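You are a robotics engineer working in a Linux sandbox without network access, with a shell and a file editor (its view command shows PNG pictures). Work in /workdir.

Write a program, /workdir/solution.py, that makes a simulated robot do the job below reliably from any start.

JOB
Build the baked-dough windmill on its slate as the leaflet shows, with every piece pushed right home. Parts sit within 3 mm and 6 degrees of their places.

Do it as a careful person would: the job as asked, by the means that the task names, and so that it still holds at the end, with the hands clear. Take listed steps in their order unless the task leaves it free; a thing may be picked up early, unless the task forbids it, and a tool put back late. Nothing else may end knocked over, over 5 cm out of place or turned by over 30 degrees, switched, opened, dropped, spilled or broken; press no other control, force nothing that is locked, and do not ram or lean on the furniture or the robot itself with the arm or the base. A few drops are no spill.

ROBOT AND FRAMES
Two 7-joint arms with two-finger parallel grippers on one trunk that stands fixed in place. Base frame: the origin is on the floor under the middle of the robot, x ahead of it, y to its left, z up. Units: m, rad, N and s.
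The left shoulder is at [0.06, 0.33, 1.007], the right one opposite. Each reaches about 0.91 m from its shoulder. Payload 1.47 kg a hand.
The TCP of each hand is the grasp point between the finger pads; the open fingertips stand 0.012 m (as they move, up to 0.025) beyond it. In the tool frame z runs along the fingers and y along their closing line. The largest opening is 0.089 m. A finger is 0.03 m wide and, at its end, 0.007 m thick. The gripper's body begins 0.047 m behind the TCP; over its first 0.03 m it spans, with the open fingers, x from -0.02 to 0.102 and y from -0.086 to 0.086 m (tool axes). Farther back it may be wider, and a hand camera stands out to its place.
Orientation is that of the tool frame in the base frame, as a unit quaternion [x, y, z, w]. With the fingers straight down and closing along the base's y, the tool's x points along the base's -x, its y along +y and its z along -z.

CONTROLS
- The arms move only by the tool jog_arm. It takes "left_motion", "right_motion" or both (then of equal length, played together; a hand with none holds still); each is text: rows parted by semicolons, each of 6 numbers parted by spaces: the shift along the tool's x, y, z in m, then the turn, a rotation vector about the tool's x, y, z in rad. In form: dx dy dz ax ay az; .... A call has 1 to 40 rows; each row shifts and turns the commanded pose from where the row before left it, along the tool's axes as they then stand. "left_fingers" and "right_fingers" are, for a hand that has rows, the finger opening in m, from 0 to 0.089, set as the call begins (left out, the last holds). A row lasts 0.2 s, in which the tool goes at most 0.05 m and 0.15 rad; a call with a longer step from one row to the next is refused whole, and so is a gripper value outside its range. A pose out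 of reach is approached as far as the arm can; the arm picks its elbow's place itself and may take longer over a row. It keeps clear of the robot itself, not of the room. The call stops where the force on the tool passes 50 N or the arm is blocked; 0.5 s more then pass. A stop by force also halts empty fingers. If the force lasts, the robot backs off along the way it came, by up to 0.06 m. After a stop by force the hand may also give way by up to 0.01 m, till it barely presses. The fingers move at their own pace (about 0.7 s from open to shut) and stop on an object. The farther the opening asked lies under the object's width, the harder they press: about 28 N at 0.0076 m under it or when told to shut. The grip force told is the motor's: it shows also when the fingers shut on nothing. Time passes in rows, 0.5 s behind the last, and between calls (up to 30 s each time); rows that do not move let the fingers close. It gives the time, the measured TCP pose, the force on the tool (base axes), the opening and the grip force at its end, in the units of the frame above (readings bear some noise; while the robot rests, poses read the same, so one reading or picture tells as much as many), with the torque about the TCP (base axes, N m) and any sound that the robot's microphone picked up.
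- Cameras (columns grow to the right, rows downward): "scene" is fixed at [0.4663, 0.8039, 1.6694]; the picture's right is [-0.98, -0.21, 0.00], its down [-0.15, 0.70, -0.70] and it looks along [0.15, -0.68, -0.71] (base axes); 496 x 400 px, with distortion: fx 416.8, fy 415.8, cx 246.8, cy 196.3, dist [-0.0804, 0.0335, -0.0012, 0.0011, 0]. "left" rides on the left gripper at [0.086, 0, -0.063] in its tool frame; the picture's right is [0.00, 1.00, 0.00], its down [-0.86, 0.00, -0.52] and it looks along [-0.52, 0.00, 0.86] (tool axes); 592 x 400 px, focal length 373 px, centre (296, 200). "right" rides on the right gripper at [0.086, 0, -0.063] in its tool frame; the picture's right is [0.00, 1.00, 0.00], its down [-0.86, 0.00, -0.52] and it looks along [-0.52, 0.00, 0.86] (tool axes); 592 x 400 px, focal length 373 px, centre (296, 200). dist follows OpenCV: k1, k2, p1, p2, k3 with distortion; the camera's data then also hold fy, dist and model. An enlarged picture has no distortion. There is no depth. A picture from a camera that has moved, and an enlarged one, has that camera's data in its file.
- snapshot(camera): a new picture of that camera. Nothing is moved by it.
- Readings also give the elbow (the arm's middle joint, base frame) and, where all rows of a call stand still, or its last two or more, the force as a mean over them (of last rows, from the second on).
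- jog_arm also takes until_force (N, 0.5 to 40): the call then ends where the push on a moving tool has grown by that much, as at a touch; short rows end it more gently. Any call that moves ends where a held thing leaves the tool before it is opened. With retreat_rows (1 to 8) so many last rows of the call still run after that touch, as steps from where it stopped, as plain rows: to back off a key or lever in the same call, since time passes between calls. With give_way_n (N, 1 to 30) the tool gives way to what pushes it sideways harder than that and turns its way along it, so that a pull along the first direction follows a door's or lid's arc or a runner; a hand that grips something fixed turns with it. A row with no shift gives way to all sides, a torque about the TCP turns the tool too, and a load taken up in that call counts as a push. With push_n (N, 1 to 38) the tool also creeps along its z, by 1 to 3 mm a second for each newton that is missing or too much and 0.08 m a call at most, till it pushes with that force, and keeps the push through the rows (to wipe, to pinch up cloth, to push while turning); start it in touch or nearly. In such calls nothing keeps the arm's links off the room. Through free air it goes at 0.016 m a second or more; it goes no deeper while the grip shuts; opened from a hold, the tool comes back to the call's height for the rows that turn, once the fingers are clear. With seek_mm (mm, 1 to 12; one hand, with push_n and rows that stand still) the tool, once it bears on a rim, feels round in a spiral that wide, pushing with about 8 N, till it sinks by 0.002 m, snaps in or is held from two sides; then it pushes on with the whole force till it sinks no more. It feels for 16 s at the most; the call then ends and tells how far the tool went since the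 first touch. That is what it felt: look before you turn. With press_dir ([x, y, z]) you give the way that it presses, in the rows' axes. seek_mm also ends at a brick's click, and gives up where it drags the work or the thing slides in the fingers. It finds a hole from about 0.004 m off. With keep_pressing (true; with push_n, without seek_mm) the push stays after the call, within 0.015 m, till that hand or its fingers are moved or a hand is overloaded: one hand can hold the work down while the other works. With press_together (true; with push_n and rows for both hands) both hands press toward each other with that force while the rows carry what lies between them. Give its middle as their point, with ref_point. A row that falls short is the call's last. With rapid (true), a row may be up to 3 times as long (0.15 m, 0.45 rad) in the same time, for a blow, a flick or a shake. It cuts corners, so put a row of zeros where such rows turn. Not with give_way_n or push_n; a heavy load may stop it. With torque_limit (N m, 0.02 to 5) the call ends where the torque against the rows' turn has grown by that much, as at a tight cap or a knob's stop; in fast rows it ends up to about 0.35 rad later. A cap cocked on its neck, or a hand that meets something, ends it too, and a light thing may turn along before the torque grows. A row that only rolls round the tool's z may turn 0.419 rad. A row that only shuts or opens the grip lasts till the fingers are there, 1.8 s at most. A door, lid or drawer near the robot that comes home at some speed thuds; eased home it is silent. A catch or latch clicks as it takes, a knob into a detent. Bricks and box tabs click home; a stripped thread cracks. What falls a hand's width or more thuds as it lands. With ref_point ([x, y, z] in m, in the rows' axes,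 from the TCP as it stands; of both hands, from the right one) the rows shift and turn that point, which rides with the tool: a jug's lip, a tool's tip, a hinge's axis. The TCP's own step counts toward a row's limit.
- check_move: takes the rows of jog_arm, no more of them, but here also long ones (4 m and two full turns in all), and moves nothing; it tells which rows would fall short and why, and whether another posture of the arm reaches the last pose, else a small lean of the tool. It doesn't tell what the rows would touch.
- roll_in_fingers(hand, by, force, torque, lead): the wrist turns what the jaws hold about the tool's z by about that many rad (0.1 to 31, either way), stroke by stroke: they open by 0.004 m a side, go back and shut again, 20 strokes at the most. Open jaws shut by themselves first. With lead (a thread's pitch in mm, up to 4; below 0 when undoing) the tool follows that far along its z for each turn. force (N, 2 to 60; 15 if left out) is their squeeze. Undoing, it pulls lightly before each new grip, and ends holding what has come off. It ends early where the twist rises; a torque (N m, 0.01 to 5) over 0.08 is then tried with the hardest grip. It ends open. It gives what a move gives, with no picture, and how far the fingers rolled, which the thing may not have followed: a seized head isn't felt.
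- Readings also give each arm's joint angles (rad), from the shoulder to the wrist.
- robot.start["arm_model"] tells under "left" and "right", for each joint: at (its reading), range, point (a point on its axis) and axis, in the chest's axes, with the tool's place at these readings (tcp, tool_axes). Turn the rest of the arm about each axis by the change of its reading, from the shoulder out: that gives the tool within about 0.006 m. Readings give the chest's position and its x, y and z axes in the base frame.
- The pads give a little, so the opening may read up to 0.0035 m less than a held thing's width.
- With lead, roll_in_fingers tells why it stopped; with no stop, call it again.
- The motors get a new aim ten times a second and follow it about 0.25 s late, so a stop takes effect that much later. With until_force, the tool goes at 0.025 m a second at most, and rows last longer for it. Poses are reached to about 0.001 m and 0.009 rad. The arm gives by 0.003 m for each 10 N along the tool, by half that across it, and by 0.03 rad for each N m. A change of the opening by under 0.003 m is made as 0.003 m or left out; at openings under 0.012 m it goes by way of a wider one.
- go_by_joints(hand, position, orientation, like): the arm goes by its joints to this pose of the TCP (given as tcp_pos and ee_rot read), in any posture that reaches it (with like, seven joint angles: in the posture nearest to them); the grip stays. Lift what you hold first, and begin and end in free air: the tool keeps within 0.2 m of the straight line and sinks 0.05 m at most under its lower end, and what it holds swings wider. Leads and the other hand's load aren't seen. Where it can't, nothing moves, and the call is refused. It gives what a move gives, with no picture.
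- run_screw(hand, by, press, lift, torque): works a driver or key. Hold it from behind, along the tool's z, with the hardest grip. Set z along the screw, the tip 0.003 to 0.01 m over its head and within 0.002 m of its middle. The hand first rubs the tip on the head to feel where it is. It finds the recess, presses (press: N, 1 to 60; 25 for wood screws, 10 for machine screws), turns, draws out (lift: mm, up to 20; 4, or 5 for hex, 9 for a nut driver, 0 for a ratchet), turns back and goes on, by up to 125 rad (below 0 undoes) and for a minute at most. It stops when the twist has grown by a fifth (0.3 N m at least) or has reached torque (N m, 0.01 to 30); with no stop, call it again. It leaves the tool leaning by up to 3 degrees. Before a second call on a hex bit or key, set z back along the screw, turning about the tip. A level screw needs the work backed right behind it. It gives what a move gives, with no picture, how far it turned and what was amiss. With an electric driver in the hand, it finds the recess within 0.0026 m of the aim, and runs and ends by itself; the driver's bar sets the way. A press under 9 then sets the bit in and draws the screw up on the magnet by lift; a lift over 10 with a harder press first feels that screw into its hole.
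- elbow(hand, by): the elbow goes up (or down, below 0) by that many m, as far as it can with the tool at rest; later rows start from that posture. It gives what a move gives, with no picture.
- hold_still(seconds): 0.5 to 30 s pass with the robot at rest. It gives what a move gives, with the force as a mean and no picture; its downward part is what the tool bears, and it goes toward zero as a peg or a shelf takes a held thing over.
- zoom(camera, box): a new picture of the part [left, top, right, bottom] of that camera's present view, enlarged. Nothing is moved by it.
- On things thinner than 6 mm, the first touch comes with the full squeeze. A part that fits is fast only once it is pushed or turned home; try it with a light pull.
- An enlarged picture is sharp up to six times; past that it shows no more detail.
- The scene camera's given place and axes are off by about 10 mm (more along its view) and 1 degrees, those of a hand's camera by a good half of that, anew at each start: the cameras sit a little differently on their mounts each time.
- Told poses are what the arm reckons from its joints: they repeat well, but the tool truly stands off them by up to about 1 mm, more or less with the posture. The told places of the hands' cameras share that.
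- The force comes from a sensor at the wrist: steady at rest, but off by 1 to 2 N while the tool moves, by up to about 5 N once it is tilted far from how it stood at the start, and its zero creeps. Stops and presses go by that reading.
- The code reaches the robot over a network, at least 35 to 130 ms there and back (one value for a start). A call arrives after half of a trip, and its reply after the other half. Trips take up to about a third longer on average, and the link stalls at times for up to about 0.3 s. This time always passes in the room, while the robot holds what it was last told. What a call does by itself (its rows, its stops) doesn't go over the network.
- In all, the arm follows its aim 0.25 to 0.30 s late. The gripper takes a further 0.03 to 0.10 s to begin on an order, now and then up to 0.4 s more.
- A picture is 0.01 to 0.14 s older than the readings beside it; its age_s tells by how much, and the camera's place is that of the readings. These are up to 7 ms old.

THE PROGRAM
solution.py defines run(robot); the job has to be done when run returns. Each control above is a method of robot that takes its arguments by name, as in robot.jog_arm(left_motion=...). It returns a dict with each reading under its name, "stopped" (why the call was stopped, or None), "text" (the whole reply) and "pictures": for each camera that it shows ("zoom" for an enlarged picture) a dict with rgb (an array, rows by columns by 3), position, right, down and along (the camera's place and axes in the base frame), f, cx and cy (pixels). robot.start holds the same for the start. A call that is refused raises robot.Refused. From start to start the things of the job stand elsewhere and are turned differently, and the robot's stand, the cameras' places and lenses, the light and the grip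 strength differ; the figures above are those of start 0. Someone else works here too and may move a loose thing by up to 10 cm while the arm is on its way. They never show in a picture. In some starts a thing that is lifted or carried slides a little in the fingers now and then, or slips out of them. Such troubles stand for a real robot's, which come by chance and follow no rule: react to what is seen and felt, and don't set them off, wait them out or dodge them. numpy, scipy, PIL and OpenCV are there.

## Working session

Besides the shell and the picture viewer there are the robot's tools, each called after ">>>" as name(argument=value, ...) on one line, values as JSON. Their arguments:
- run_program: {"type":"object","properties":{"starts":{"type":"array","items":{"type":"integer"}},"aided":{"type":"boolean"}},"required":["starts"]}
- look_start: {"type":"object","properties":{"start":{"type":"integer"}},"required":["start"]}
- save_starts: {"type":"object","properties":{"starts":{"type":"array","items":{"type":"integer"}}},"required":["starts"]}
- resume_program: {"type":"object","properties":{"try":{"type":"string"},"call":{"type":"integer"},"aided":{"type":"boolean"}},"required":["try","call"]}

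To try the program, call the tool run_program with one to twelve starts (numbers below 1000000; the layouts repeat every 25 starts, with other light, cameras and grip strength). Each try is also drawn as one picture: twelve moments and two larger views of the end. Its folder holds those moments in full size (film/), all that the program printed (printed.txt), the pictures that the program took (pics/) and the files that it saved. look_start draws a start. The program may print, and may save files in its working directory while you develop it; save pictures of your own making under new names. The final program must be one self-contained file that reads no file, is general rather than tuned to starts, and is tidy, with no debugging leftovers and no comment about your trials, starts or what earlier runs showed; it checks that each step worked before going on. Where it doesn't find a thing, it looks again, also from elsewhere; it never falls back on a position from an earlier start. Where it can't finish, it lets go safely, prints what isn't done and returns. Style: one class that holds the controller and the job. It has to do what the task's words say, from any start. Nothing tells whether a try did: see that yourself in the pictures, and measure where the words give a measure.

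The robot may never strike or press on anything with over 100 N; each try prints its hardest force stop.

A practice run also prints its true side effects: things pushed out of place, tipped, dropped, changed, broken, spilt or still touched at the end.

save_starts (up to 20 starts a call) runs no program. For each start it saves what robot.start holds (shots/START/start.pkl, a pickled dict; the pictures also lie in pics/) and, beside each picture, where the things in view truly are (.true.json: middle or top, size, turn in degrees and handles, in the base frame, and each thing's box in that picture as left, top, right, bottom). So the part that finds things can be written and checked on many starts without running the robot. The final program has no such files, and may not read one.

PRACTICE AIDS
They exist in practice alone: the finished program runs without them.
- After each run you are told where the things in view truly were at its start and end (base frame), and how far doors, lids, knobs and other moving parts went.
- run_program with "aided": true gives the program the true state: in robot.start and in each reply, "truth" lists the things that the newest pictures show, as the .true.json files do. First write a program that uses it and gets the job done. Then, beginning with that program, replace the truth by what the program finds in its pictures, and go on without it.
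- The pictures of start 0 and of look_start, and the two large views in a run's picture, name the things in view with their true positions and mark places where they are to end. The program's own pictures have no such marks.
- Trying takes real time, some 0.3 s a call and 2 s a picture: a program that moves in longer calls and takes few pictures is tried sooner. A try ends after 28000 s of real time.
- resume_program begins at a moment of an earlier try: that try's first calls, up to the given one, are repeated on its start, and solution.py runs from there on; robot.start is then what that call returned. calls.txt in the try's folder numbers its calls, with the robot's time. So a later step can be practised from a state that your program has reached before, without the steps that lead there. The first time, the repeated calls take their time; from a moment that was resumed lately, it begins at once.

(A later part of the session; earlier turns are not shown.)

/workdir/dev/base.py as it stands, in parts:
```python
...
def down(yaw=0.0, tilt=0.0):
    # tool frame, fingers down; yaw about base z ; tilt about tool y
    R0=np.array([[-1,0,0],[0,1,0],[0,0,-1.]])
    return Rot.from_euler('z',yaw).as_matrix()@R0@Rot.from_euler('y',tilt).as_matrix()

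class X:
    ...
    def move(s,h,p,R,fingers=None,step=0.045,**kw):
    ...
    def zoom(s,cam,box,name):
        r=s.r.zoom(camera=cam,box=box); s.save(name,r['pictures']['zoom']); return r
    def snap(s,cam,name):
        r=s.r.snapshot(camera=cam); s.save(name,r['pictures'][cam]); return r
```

>>> run_program(starts=[1], aided=true)

```text
start 1: the program ran to its end; ended at 4 s after 7 calls; force stops 0; side effects: none; picture: runs/004_start1/film.png
truly, at the start (base frame, m): windmill base middle [0.61, 0.02, 0.763], turned -90.0 degrees; door wall middle [0.422, 0.365, 0.787], turned -90.0 degrees; two-window wall middle [0.474, 0.365, 0.787], turned -90.0 degrees; one-window wall middle [0.526, 0.365, 0.787], turned -90.0 degrees; picket fence middle [0.474, 0.255, 0.778], turned -90.0 degrees; little flour sack middle [0.479, 0.139, 0.773], turned -146.0 degrees; one-window wall middle [0.578, 0.365, 0.787], turned -90.0 degrees; picket fence middle [0.526, 0.255, 0.778], turned -90.0 degrees; little flour sack middle [0.455, 0.069, 0.773], turned 118.0 degrees; doorstep middle [0.39, 0.434, 0.763], turned -173.0 degrees; wheat sheaf middle [0.578, 0.228, 0.792], turned -90.0 degrees; gallery deck middle [0.55, -0.2, 0.765], turned -90.0 degrees; large tower storey middle [0.542, -0.336, 0.772], turned 89.0 degrees; medium tower storey middle [0.425, -0.345, 0.772], turned -120.0 degrees; small tower storey middle [0.425, -0.252, 0.772], turned -90.0 degrees; dark windmill roof middle [0.443, -0.155, 0.776], turned -177.0 degrees
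truly, at the end (base frame, m): windmill base middle [0.61, 0.02, 0.763], turned -90.0 degrees; door wall middle [0.422, 0.365, 0.787], turned -90.0 degrees; two-window wall middle [0.474, 0.365, 0.787], turned -90.0 degrees; one-window wall middle [0.526, 0.365, 0.787], turned -90.0 degrees; picket fence middle [0.474, 0.255, 0.778], turned -90.0 degrees; little flour sack middle [0.479, 0.139, 0.773], turned -146.0 degrees; one-window wall middle [0.578, 0.365, 0.787], turned -90.0 degrees; picket fence middle [0.526, 0.255, 0.778], turned -90.0 degrees; little flour sack middle [0.455, 0.069, 0.773], turned 118.0 degrees; doorstep middle [0.39, 0.434, 0.763], turned -173.0 degrees; wheat sheaf middle [0.578, 0.228, 0.792], turned -90.0 degrees; gallery deck middle [0.55, -0.2, 0.765], turned -90.0 degrees; large tower storey middle [0.542, -0.336, 0.772], turned 89.0 degrees; medium tower storey middle [0.425, -0.345, 0.772], turned -120.0 degrees; small tower storey middle [0.425, -0.252, 0.772], turned -90.0 degrees; dark windmill roof middle [0.443, -0.155, 0.776], turned -177.0 degrees
nts allow a turn about the tool's z of: [6.109, -0.698]
chest position: [-0.0002, 0.0, 1.0069]
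chest axes: [[1.0, 0.0, 0.0], [0.0, 1.0, 0.0], [0.0, 0.0, 1.0]]
[{'name': 'windmill base', 'centre': [0.61, 0.02, 0.763], 'size': [0.25, 0.19, 0.022], 'yaw': -90.0, 'tilt': 0, 'foot_top_z': [0.752, 0.774]}, {'name': 'door wall', 'centre': [0.422, 0.365, 0.787], 'size': [0.08, 0.008, 0.061], 'yaw': -90.0, 'tilt': 0, 'foot_top_z': [0.757, 0.818]}, {'name': 'two-window wall', 'centre': [0.474, 0.365, 0.787], 'size': [0.08, 0.008, 0.061], 'yaw': -90.0, 'tilt': 0, 'foot_top_z': [0.757, 0.818]}, {'name': 'one-window wall', 'centre': [0.526, 0.365, 0.787], 'size': [0.063, 0.008, 0.061], 'yaw': -90.0, 'tilt': 0, 'foot_top_z': [0.757, 0.818]}, {'name': 'picket fence', 'centre': [0.474, 0.255, 0.778], 'size': [0.062, 0.008, 0.043], 'yaw': -90.0, 'tilt': 0, 'foot_top_z': [0.757, 0.8]}, {'name': 'little flour sack', 'centre': [0.479, 0.139, 0.773], 'size': [0.03, 0.03, 0.043], 'yaw': -146.0, 'tilt': 0, 'foot_top_z': [0.752, 0.795]}, {'name': 'one-window wall', 'centre': [0.578, 0.365, 0.787], 'size': [0.063, 0.008, 0.061], 'yaw': -90.0, 'tilt': 0, 'foot_top_z': [0.757, 0.818]}, {'name': 'picket fence', 'centre': [0.526, 0.255, 0.778], 'size': [0.062, 0.008, 0.043], 'yaw': -90.0, 'tilt': 0, 'foot_top_z': [0.757, 0.8]}, {'name': 'little flour sack', 'centre': [0.455, 0.069, 0.773], 'size': [0.03, 0.03, 0.043], 'yaw': 118.0, 'tilt': 0, 'foot_top_z': [0.752, 0.795]}, {'name': 'doorstep', 'centre': [0.39, 0.434, 0.763], 'size': [0.036, 0.02, 0.023], 'yaw': -173.0, 'tilt': 0, 'foot_top_z': [0.752, 0.775]}, {'name': 'wheat sheaf', 'centre': [0.578, 0.228, 0.792], 'size': [0.04, 0.04, 0.073], 'yaw': -90.0, 'tilt': 0, 'foot_top_z': [0.756, 0.829]}, {'name': 'gallery deck', 'centre': [0.55, -0.2, 0.765], 'size': [0.12, 0.12, 0.027], 'yaw': -90.0, 'tilt': 0, 'foot_top_z': [0.752, 0.779]}, {'name':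 'large tower storey', 'centre': [0.542, -0.336, 0.772], 'size': [0.072, 0.072, 0.041], 'yaw': 89.0, 'tilt': 0, 'foot_top_z': [0.752, 0.793]}, {'name': 'medium tower storey', 'centre': [0.425, -0.345, 0.772], 'size': [0.064, 0.064, 0.041], 'yaw': -120.0, 'tilt': 0, 'foot_top_z': [0.752, 0.793]}, {'name': 'small tower storey', 'centre': [0.425, -0.252, 0.772], 'size': [0.056, 0.056, 0.041], 'yaw': -90.0, 'tilt': 0, 'foot_top_z': [0.752, 0.793]}, {'name': 'dark windmill roof', 'centre': [0.443, -0.155, 0.776], 'size': [0.056, 0.108, 0.048], 'yaw': -177.0, 'tilt': 0, 'foot_top_z': [0.752, 0.8]}]
```

```bash
cd /workdir/runs/004_start1; ls . pics film; cat calls.txt; head -c 3500 printed.txt
```

```text
.:
a.pkl
a.png
az.pkl
az.png
calls.txt
film
film.png
leaf_scene.pkl
leaf_scene.png
parts_scene.pkl
parts_scene.png
parts_scene2.pkl
parts_scene2.png
pics
printed.txt
solution.py

film:
00_0s.png
01_0s.png
02_0s.png
03_0s.png
04_0s.png
05_0s.png
06_4s.png
07_4s.png
08_4s.png
09_4s.png
10_4s.png
11_4s.png

pics:
000_left.json
000_left.png
000_right.json
000_right.png
000_scene.json
000_scene.png
001_zoom.json
001_zoom.png
002_zoom.json
002_zoom.png
003_zoom.json
003_zoom.png
006_right.json
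006_right.png
007_zoom.json
007_zoom.png
1 0.1 s zoom
2 0.1 s zoom
3 0.2 s zoom
4 2.0 s jog_arm
5 3.4 s jog_arm
6 3.5 s snapshot
7 3.6 s zoom
1.96 times; it has an f, cx and cy of its own
{'position': array([ 0.1058, -0.6472,  1.3959]), 'right': array([ 0.7803, -0.6254,  0.    ]), 'down': array([-0.382 , -0.4766, -0.7918]), 'along': array([ 0.4952,  0.6178, -0.6108]), 'f': 828.7, 'cx': -31.6, 'cy': 285.4, 'age_s': 0.08} (394, 496, 3)
move right [ 0.62 -0.02  1.05] -> [0.6197, -0.0196, 1.0488] None []
time_s: 2.0
left_tcp_pos: [0.4104, 0.2155, 1.068]
left_ee_rot: [-0.003, 1.0, 0.0, -0.001]
left_force: [-0.1, 0.0, 0.2]
left_moment: [0.0, -0.03, -0.01]
left_opening: 0.0887
left_finger_force: 0.1
left_joint angles: [1.466, -0.651, -0.836, 2.094, -0.466, 1.525, -2.368]
left_elbow: [0.083, 0.4828, 1.2611]
right_tcp_pos: [0.6197, -0.0196, 1.0488]
right_ee_rot: [0.001, 1.0, 0.0, -0.001]
right_force: [-0.1, 0.1, -0.6]
right_moment: [-0.03, -0.01, 0.0]
right_opening: 0.0887
right_finger_force: 0.0
right_joint angles: [0.501, 0.688, 0.012, 0.829, -0.007, 1.625, -2.63]
right_elbow: [0.258, -0.2211, 1.1999]
right joints allow a turn about the tool's z of: [5.934, -0.524]
chest position: [-0.0, 0.0, 1.0069]
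chest axes: [[1.0, 0.0001, 0.0], [-0.0001, 1.0, 0.0], [0.0, 0.0, 1.0]]
move right [ 0.62 -0.02  1.05] -> [0.6207, -0.0204, 1.0515] None []
time_s: 3.4
left_tcp_pos: [0.4103, 0.2155, 1.0681]
left_ee_rot: [-0.003, 1.0, 0.0, -0.001]
left_force: [-0.4, 0.1, 0.0]
left_moment: [-0.02, -0.05, 0.01]
left_opening: 0.0887
left_finger_force: 0.0
left_joint angles: [1.466, -0.651, -0.836, 2.093, -0.466, 1.527, -2.368]
left_elbow: [0.083, 0.4828, 1.2611]
right_tcp_pos: [0.6207, -0.0204, 1.0515]
right_ee_rot: [-0.002, 0.969, 0.0, 0.247]
right_force: [0.2, 0.7, 0.0]
right_moment: [-0.08, 0.03, -0.06]
right_opening: 0.0887
right_finger_force: 0.1
right_joint angles: [0.625, 0.243, -0.054, 1.656, -0.337, 0.841, -2.395]
right_elbow: [0.1601, -0.2611, 1.2791]
right joints allow a turn about the tool's z of: [6.109, -0.698]
chest position: [-0.0002, 0.0, 1.0069]
chest axes: [[1.0, 0.0, 0.0], [0.0, 1.0, 0.0], [0.0, 0.0, 1.0]]
[{'name': 'windmill base', 'centre': [0.61, 0.02, 0.763], 'size': [0.25, 0.19, 0.022], 'yaw': -90.0, 'tilt': 0, 'foot_top_z': [0.752, 0.774]}, {'name': 'door wall', 'centre': [0.422, 0.365, 0.787], 'size': [0.08, 0.008, 0.061], 'yaw': -90.0, 'tilt': 0, 'foot_top_z': [0.757, 0.818]}, {'name': 'two-window wall', 'centre': [0.474, 0.365, 0.787], 'size': [0.08, 0.008, 0.061], 'yaw': -90.0, 'tilt': 0, 'foot_top_z': [0.757, 0.818]}, {'name': 'one-window wall', 'centre': [0.526, 0.365, 0.787], 'size': [0.063, 0.008, 0.061], 'yaw': -90.0, 'tilt': 0, 'foot_top_z': [0.757, 0.818]}, {'name': 'picket fence', 'centre': [0.474, 0.255, 0.778], 'size': [0.062, 0.008, 0.043], 'yaw': -90.0, 'tilt': 0, 'foot_top_z': [0.757, 0.8]}, {'name': 'little flour sack', 'centre': [0.479, 0.139, 0.773], 'size': [0.03, 0.03, 0.043], 'yaw': -146.0, 'tilt': 0, 'foot_top_z': [0.752, 0.795]}, {'name': 'one-window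 wall', 'centre': [0.578, 0.365, 0.787], 'size': [0.063, 0.008, 0.061], 'yaw': -90.0, 'tilt': 0, 'foot_top_z': [0.757, 0.818]}, {'name': 'picket fence', 'centre': [0.526, 0.255, 0.778], 'size': [0.062, 0.008, 0.043], 'yaw': -90.0, 'tilt': 0, 'foot_top_z': [0.757, 0.8]}, {'name': 'little flour sack', 'centre': [0.455, 0.069, 0.773], 'size': [0.03, 0.03, 0.043], 'yaw': 118.0, 'tilt': 0, 'foot_top_z': [0.752, 0.795]}, {'name': 'doorstep', 'centre': [0.39, 0.434, 0.763], 'size': [0.036, 0.02, 0.023], 'yaw': -173.0, 'tilt': 0, 'foot_top_z': [0.752, 0.775]}, {'name': 'wheat sheaf', 'centre': [0.578, 0.228, 0.792], 'si
```

View /workdir/runs/004_start1/leaf_scene.png

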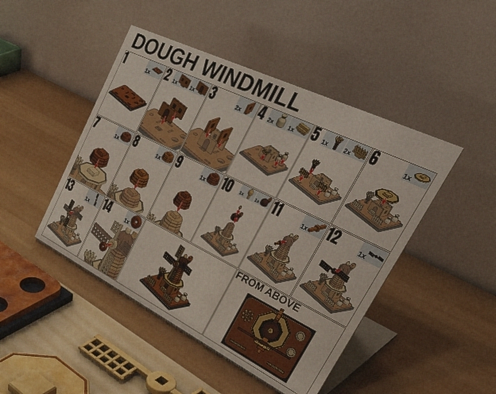

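View /workdir/runs/004_start1/a.png

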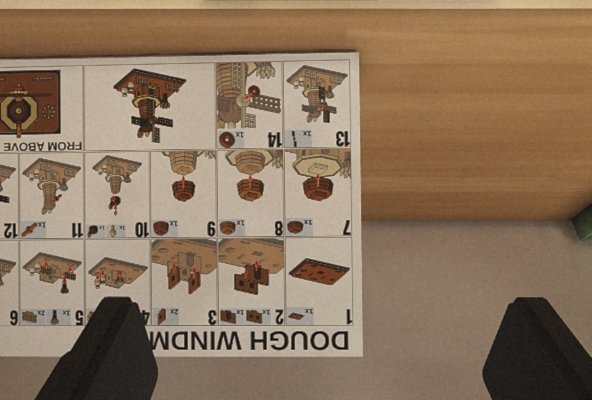

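View /workdir/runs/004_start1/film.png

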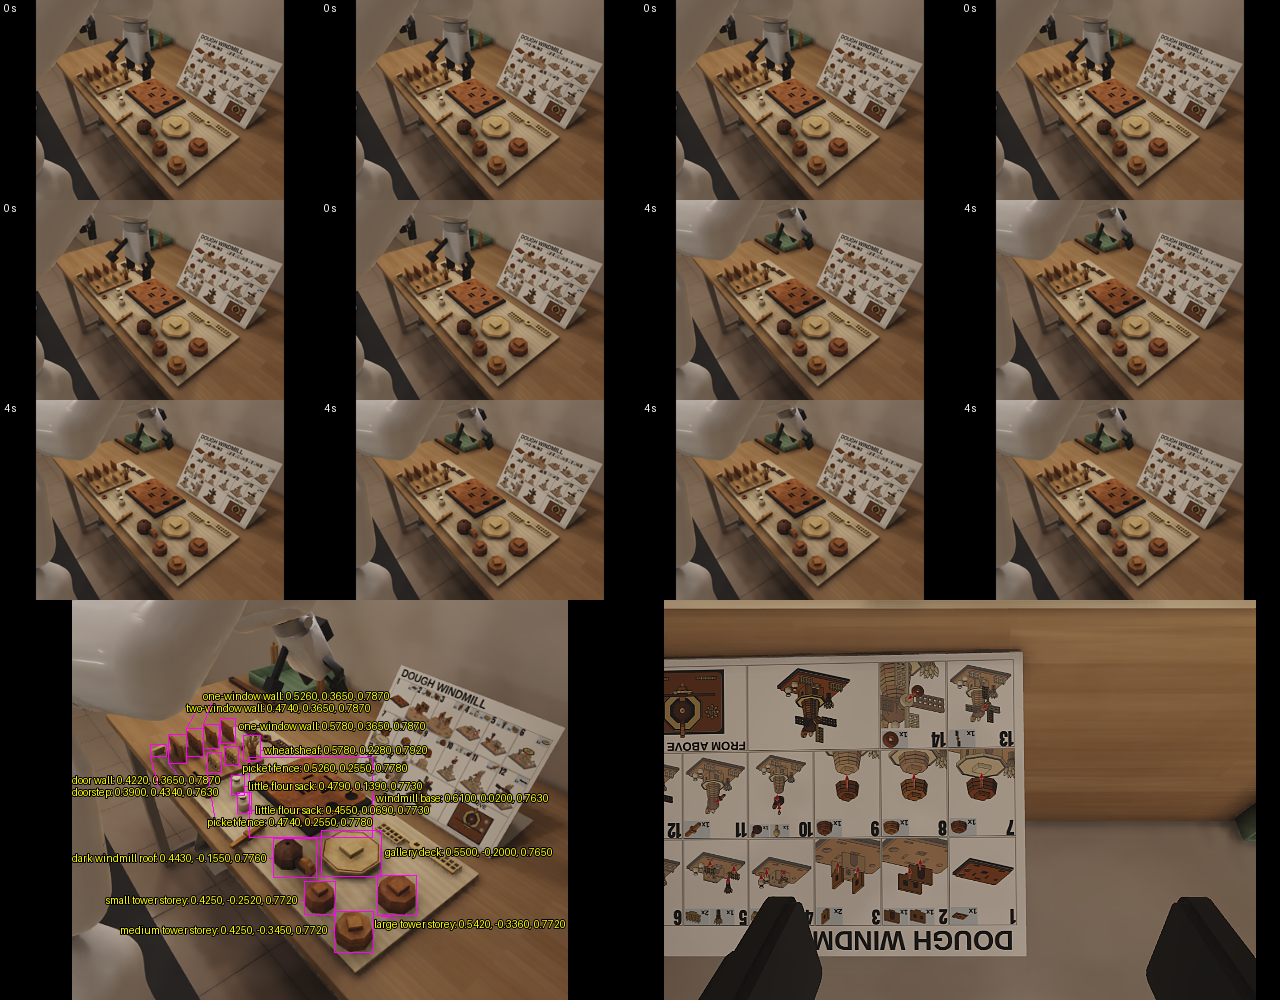

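```bash
cd /workdir; cat dev/base.py > solution.py; cat >> solution.py <<'E'
def run(robot):
    x=X(robot)
    x.move('right',[0.62,-0.16,1.05],down(0,0.0))
    x.move('right',[0.66,-0.15,1.05],down(0,-0.55))
    x.snap('right','a')
    for i,(l,t) in enumerate([(l,t) for t in (30,130,230) for l in (60,210,360)]):
        x.zoom('right',[l,t,l+178,t+120],'z%d'%i)
E
```

```text
(no output)
```

>>> run_program(starts=[1])

```text
start 1: the program ran to its end; ended at 4 s after 12 calls; force stops 0; side effects: none; picture: runs/005_start1/film.png
truly, at the start (base frame, m): windmill base middle [0.61, 0.02, 0.763], turned -90.0 degrees; door wall middle [0.422, 0.365, 0.787], turned -90.0 degrees; two-window wall middle [0.474, 0.365, 0.787], turned -90.0 degrees; one-window wall middle [0.526, 0.365, 0.787], turned -90.0 degrees; picket fence middle [0.474, 0.255, 0.778], turned -90.0 degrees; little flour sack middle [0.479, 0.139, 0.773], turned -146.0 degrees; one-window wall middle [0.578, 0.365, 0.787], turned -90.0 degrees; picket fence middle [0.526, 0.255, 0.778], turned -90.0 degrees; little flour sack middle [0.455, 0.069, 0.773], turned 118.0 degrees; doorstep middle [0.39, 0.434, 0.763], turned -173.0 degrees; wheat sheaf middle [0.578, 0.228, 0.792], turned -90.0 degrees; gallery deck middle [0.55, -0.2, 0.765], turned -90.0 degrees; large tower storey middle [0.542, -0.336, 0.772], turned 89.0 degrees; medium tower storey middle [0.425, -0.345, 0.772], turned -120.0 degrees; small tower storey middle [0.425, -0.252, 0.772], turned -90.0 degrees; dark windmill roof middle [0.443, -0.155, 0.776], turned -177.0 degrees
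truly, at the end (base frame, m): windmill base middle [0.61, 0.02, 0.763], turned -90.0 degrees; door wall middle [0.422, 0.365, 0.787], turned -90.0 degrees; two-window wall middle [0.474, 0.365, 0.787], turned -90.0 degrees; one-window wall middle [0.526, 0.365, 0.787], turned -90.0 degrees; picket fence middle [0.474, 0.255, 0.778], turned -90.0 degrees; little flour sack middle [0.479, 0.139, 0.773], turned -146.0 degrees; one-window wall middle [0.578, 0.365, 0.787], turned -90.0 degrees; picket fence middle [0.526, 0.255, 0.778], turned -90.0 degrees; little flour sack middle [0.455, 0.069, 0.773], turned 118.0 degrees; doorstep middle [0.39, 0.434, 0.763], turned -173.0 degrees; wheat sheaf middle [0.578, 0.228, 0.792], turned -90.0 degrees; gallery deck middle [0.55, -0.2, 0.765], turned -90.0 degrees; large tower storey middle [0.542, -0.336, 0.772], turned 89.0 degrees; medium tower storey middle [0.425, -0.345, 0.772], turned -120.0 degrees; small tower storey middle [0.425, -0.252, 0.772], turned -90.0 degrees; dark windmill roof middle [0.443, -0.155, 0.776], turned -177.0 degrees
move right [ 0.62 -0.16  1.05] -> [0.6199, -0.1597, 1.05] None []
move right [ 0.66 -0.15  1.05] -> [0.6604, -0.1507, 1.0505] None []
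```

View /workdir/runs/005_start1/a.png

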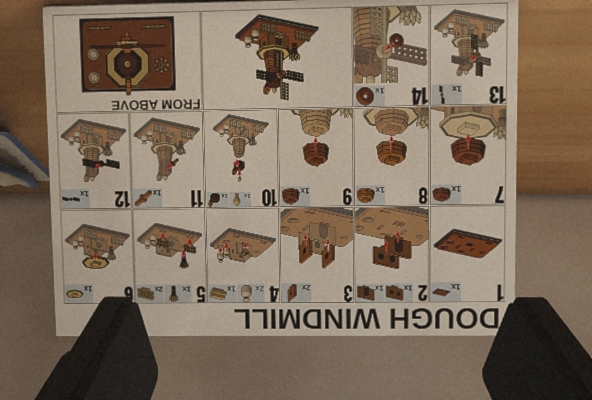

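View /workdir/runs/005_start1/z4.png

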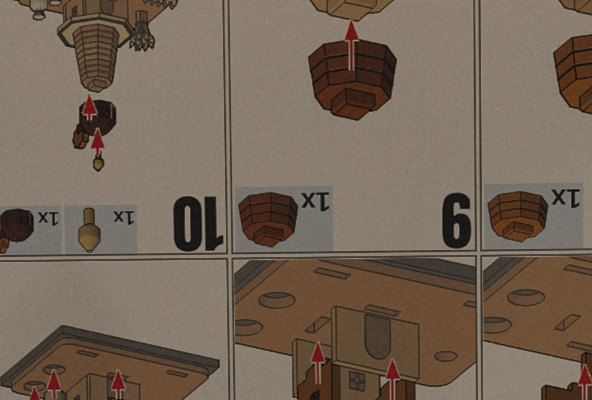

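```bash
cd /workdir; cat dev/base.py > solution.py; cat >> solution.py <<'E'
def run(robot):
    x=X(robot)
    x.move('right',[0.62,-0.16,1.05],down(0,0.0))
    x.move('right',[0.66,-0.15,1.05],down(0,-0.55))
    x.snap('right','a')
    i=0
    for t in (2,64,126,188,250):
        for l in (48,140,232,324,416):
            x.zoom('right',[l,t,l+99,t+67],'z%d'%i); i+=1
    # look straight down at the parts
    i=0
    for (px,py) in [(0.48,-0.30),(0.48,-0.1),(0.66,-0.22),(0.61,0.02)]:
        R=down(0,0.544)
        p=np.array([px,py,1.0])-R@np.array([0.086,0,-0.063])
        x.move('right',p,R); x.snap('right','t%d'%i); i+=1
    x.move('right',[0.45,-0.25,1.05],down(0,0.0))
    for (px,py) in [(0.48,0.15),(0.48,0.35),(0.64,0.35)]:
        R=down(0,0.544)
        p=np.array([px,py,1.0])-R@np.array([0.086,0,-0.063])
        x.move('left',p,R); x.snap('left','t%d'%i); i+=1
E
```

```text
(no output)
```

>>> run_program(starts=[1])

```text
start 1: the program ran to its end; ended at 20 s after 43 calls; force stops 0; side effects: none; picture: runs/006_start1/film.png
truly, at the start (base frame, m): windmill base middle [0.61, 0.02, 0.763], turned -90.0 degrees; door wall middle [0.422, 0.365, 0.787], turned -90.0 degrees; two-window wall middle [0.474, 0.365, 0.787], turned -90.0 degrees; one-window wall middle [0.526, 0.365, 0.787], turned -90.0 degrees; picket fence middle [0.474, 0.255, 0.778], turned -90.0 degrees; little flour sack middle [0.479, 0.139, 0.773], turned -146.0 degrees; one-window wall middle [0.578, 0.365, 0.787], turned -90.0 degrees; picket fence middle [0.526, 0.255, 0.778], turned -90.0 degrees; little flour sack middle [0.455, 0.069, 0.773], turned 118.0 degrees; doorstep middle [0.39, 0.434, 0.763], turned -173.0 degrees; wheat sheaf middle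 [0.578, 0.228, 0.792], turned -90.0 degrees; gallery deck middle [0.55, -0.2, 0.765], turned -90.0 degrees; large tower storey middle [0.542, -0.336, 0.772], turned 89.0 degrees; medium tower storey middle [0.425, -0.345, 0.772], turned -120.0 degrees; small tower storey middle [0.425, -0.252, 0.772], turned -90.0 degrees; dark windmill roof middle [0.443, -0.155, 0.776], turned -177.0 degrees
truly, at the end (base frame, m): windmill base middle [0.61, 0.02, 0.763], turned -90.0 degrees; door wall middle [0.422, 0.365, 0.787], turned -90.0 degrees; two-window wall middle [0.474, 0.365, 0.787], turned -90.0 degrees; one-window wall middle [0.526, 0.365, 0.787], turned -90.0 degrees; picket fence middle [0.474, 0.255, 0.778], turned -90.0 degrees; little flour sack middle [0.479, 0.139, 0.773], turned -146.0 degrees; one-window wall middle [0.578, 0.365, 0.787], turned -90.0 degrees; picket fence middle [0.526, 0.255, 0.778], turned -90.0 degrees; little flour sack middle [0.455, 0.069, 0.773], turned 118.0 degrees; doorstep middle [0.39, 0.434, 0.763], turned -173.0 degrees; wheat sheaf middle [0.578, 0.228, 0.792], turned -90.0 degrees; gallery deck middle [0.55, -0.2, 0.765], turned -90.0 degrees; large tower storey middle [0.542, -0.336, 0.772], turned 89.0 degrees; medium tower storey middle [0.425, -0.345, 0.772], turned -120.0 degrees; small tower storey middle [0.425, -0.252, 0.772], turned -90.0 degrees; dark windmill roof middle [0.443, -0.155, 0.776], turned -177.0 degrees
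move right [ 0.62 -0.16  1.05] -> [0.6201, -0.1598, 1.0503] None []
move right [ 0.66 -0.15  1.05] -> [0.6598, -0.1495, 1.05] None []
move right [ 0.521  -0.3     0.9016] -> [0.5203, -0.3006, 0.9012] None []
move right [ 0.521  -0.1     0.9016] -> [0.521, -0.1004, 0.9019] None []
move right [ 0.701  -0.22    0.9016] -> [0.6102, -0.1599, 0.9014] None []
move right [0.651  0.02   0.9016] -> [0.6096, -0.157, 0.9006] None []
move right [ 0.45 -0.25  1.05] -> [0.4493, -0.2506, 1.0487] None []
move left [0.521  0.15   0.9016] -> [0.5211, 0.15, 0.9019] None []
move left [0.521  0.35   0.9016] -> [0.5207, 0.3494, 0.9019] None []
move left [0.681  0.35   0.9016] -> [0.6284, 0.3492, 0.9008] None []
```

```bash
cd /workdir/runs/006_start1; cat > /workdir/dev/mosaic.py <<'E'
import pickle,cv2,numpy as np
a=pickle.load(open('a.pkl','rb'))
S=6
M=np.zeros((330*S,540*S,3),np.uint8)
for i in range(25):
    z=pickle.load(open(f'z{i}.pkl','rb'))
    k=z['f']/a['f']
    # mosaic px U=(u)*S ; z px = (u-cx)*k+zcx
    A=np.array([[k/S,0,z['cx']-a['cx']*k],[0,k/S,z['cy']-a['cy']*k]])
    w=cv2.warpAffine(z['rgb'],A,(M.shape[1],M.shape[0]),flags=cv2.INTER_LINEAR|cv2.WARP_INVERSE_MAP)
    m=cv2.warpAffine(np.full(z['rgb'].shape[:2],255,np.uint8),A,(M.shape[1],M.shape[0]),flags=cv2.INTER_LINEAR|cv2.WARP_INVERSE_MAP)==255
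    g=170/np.percentile(z['rgb'][...,0],80)
    M[m]=np.clip(w[m]*g*1.25,0,255)
M=M[::-1,::-1,::-1]
cv2.imwrite('/workdir/dev/leaf.png',M)
print(M.shape)
cv2.imwrite('/workdir/dev/leaf_a.png',M[120:760,180:1580])
cv2.imwrite('/workdir/dev/leaf_b.png',M[120:760,1540:2940])
cv2.imwrite('/workdir/dev/leaf_c.png',M[700:1340,1540:2940])
cv2.imwrite('/workdir/dev/leaf_d.png',M[1300:1980,120:1100])
cv2.imwrite('/workdir/dev/leaf_e.png',M[1300:1980,1100:2940])
cv2.imwrite('/workdir/dev/leaf_f.png',M[700:1340,150:1580])
E
python3 /workdir/dev/mosaic.py
```

```text
(1980, 3240, 3)
```

View /workdir/dev/leaf_a.png

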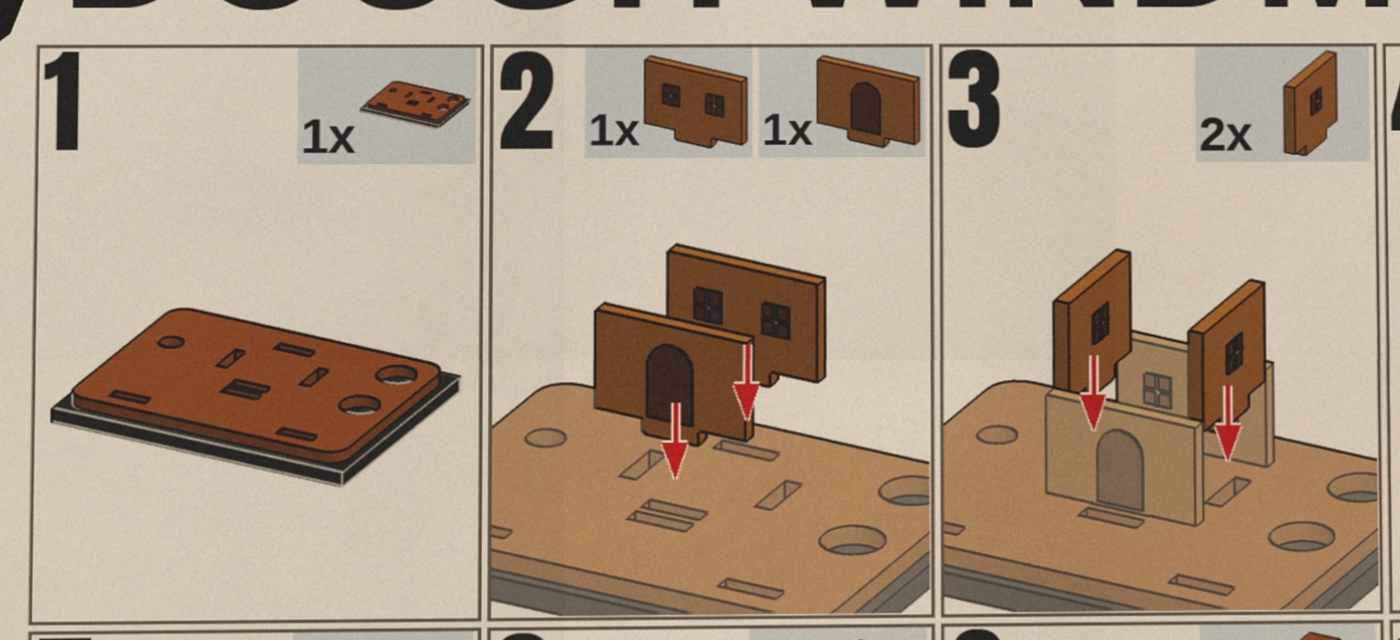

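View /workdir/dev/leaf_b.png

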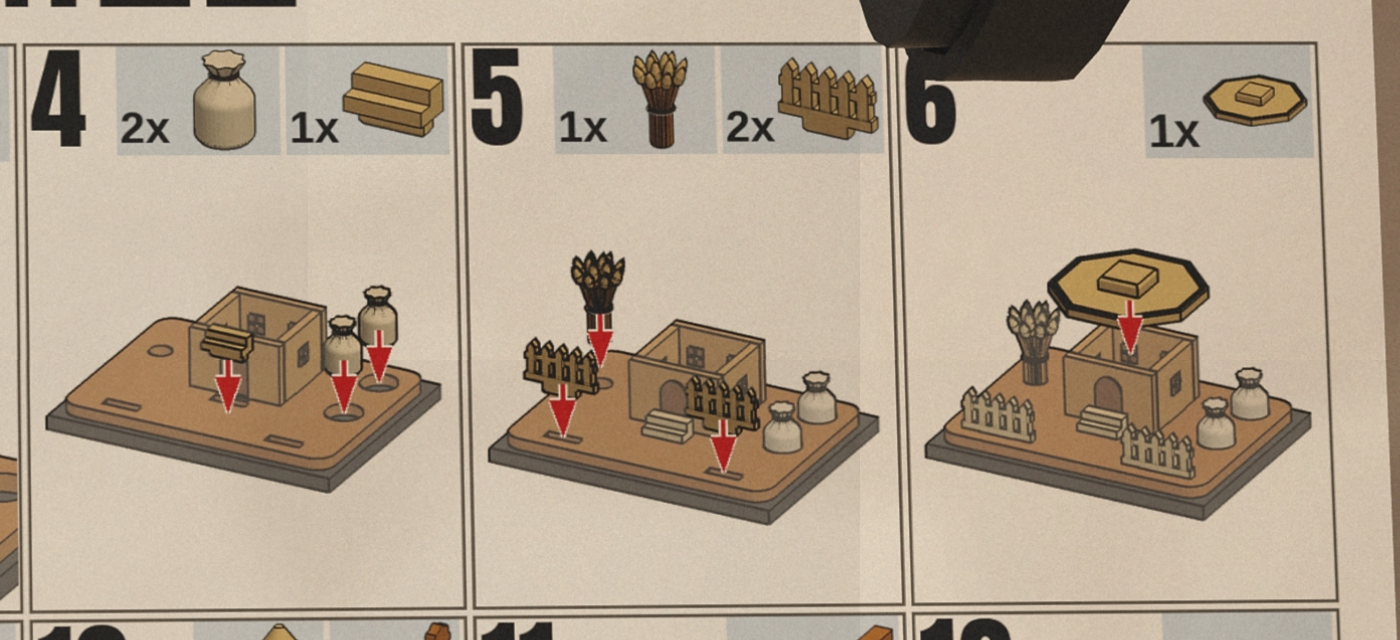

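View /workdir/dev/leaf_c.png

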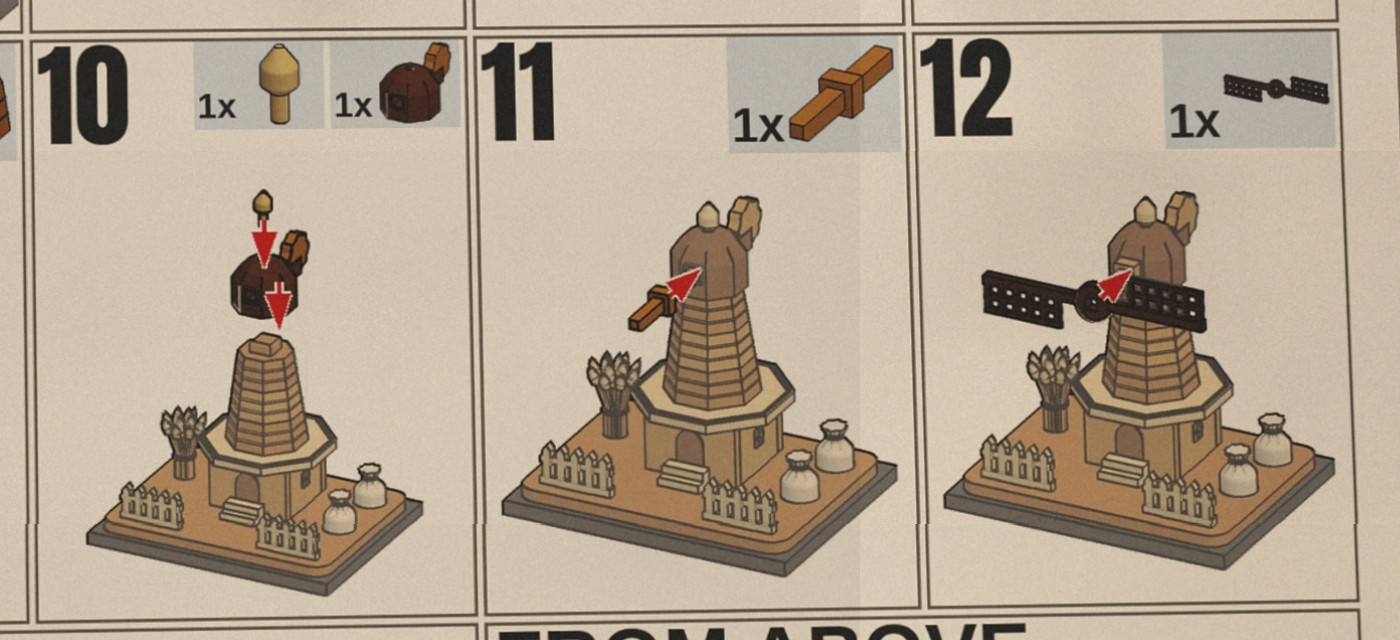

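View /workdir/dev/leaf_d.png

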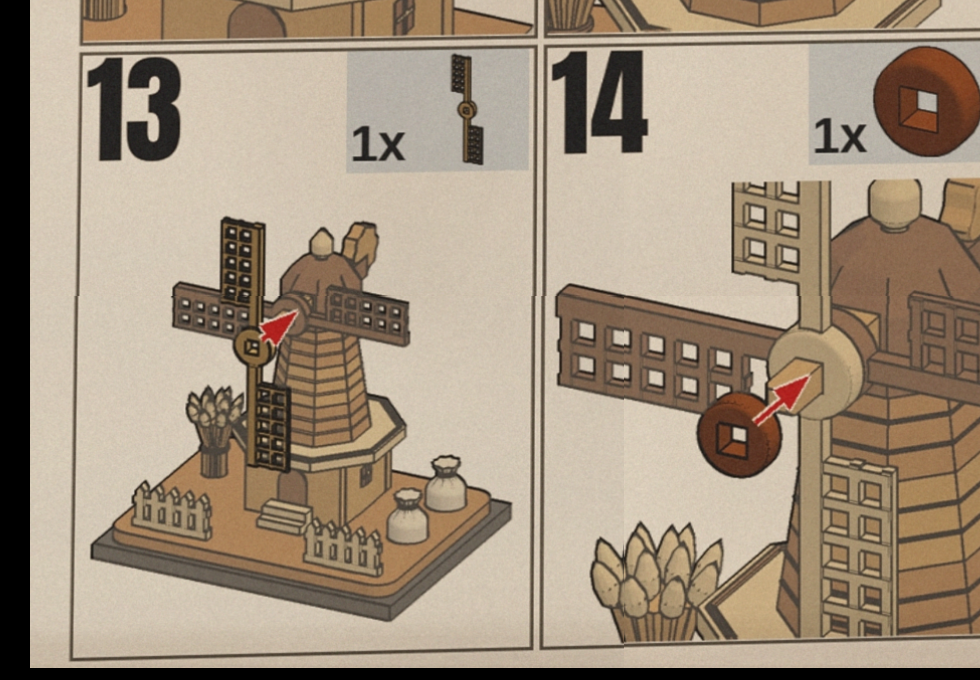

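View /workdir/dev/leaf_e.png

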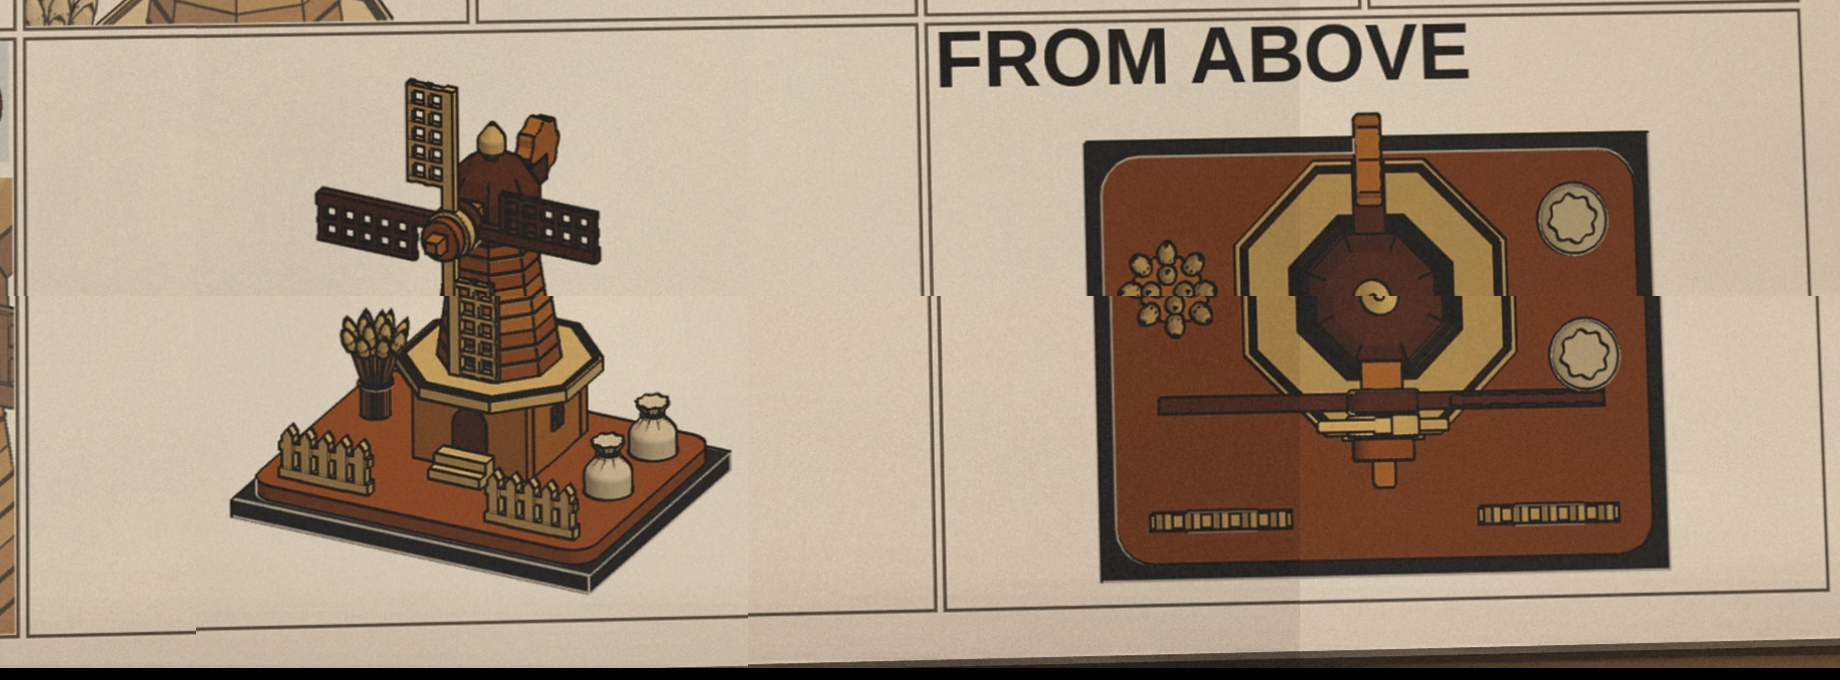

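```bash
cd /workdir/runs/006_start1; python3 -c "
import cv2,numpy as np
im=[cv2.imread(f't{i}.png') for i in (0,1,2,4,5,6)]
M=np.vstack([np.hstack(im[0:3]),np.hstack(im[3:6])])
cv2.imwrite('/workdir/dev/v.png',np.clip(M*1.3,0,255).astype(np.uint8))"
```

```text
(no output)
```

View /workdir/dev/v.png

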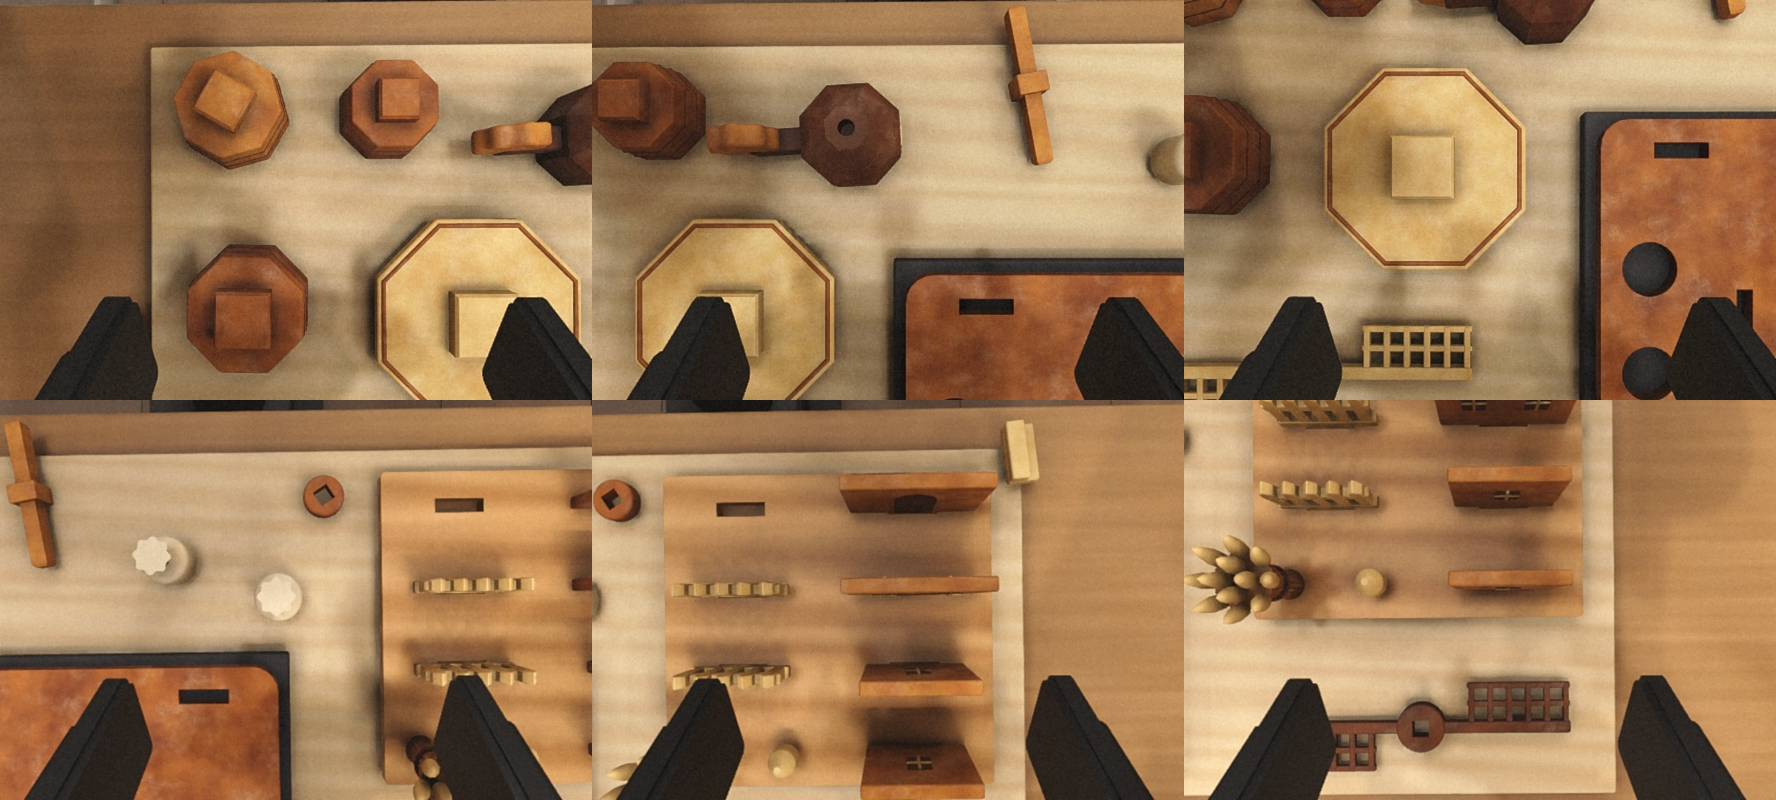

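```bash
cd /workdir; python3 -c "
import cv2,numpy as np
im=[cv2.resize(cv2.imread(f'shots/{i}/pics/000_scene.png'),None,fx=.8,fy=.8,interpolation=cv2.INTER_AREA) for i in range(2,22)]
M=np.vstack([np.hstack(im[i*5:i*5+5]) for i in range(4)])
cv2.imwrite('/workdir/dev/v.png',M)"
```

```text
(no output)
```

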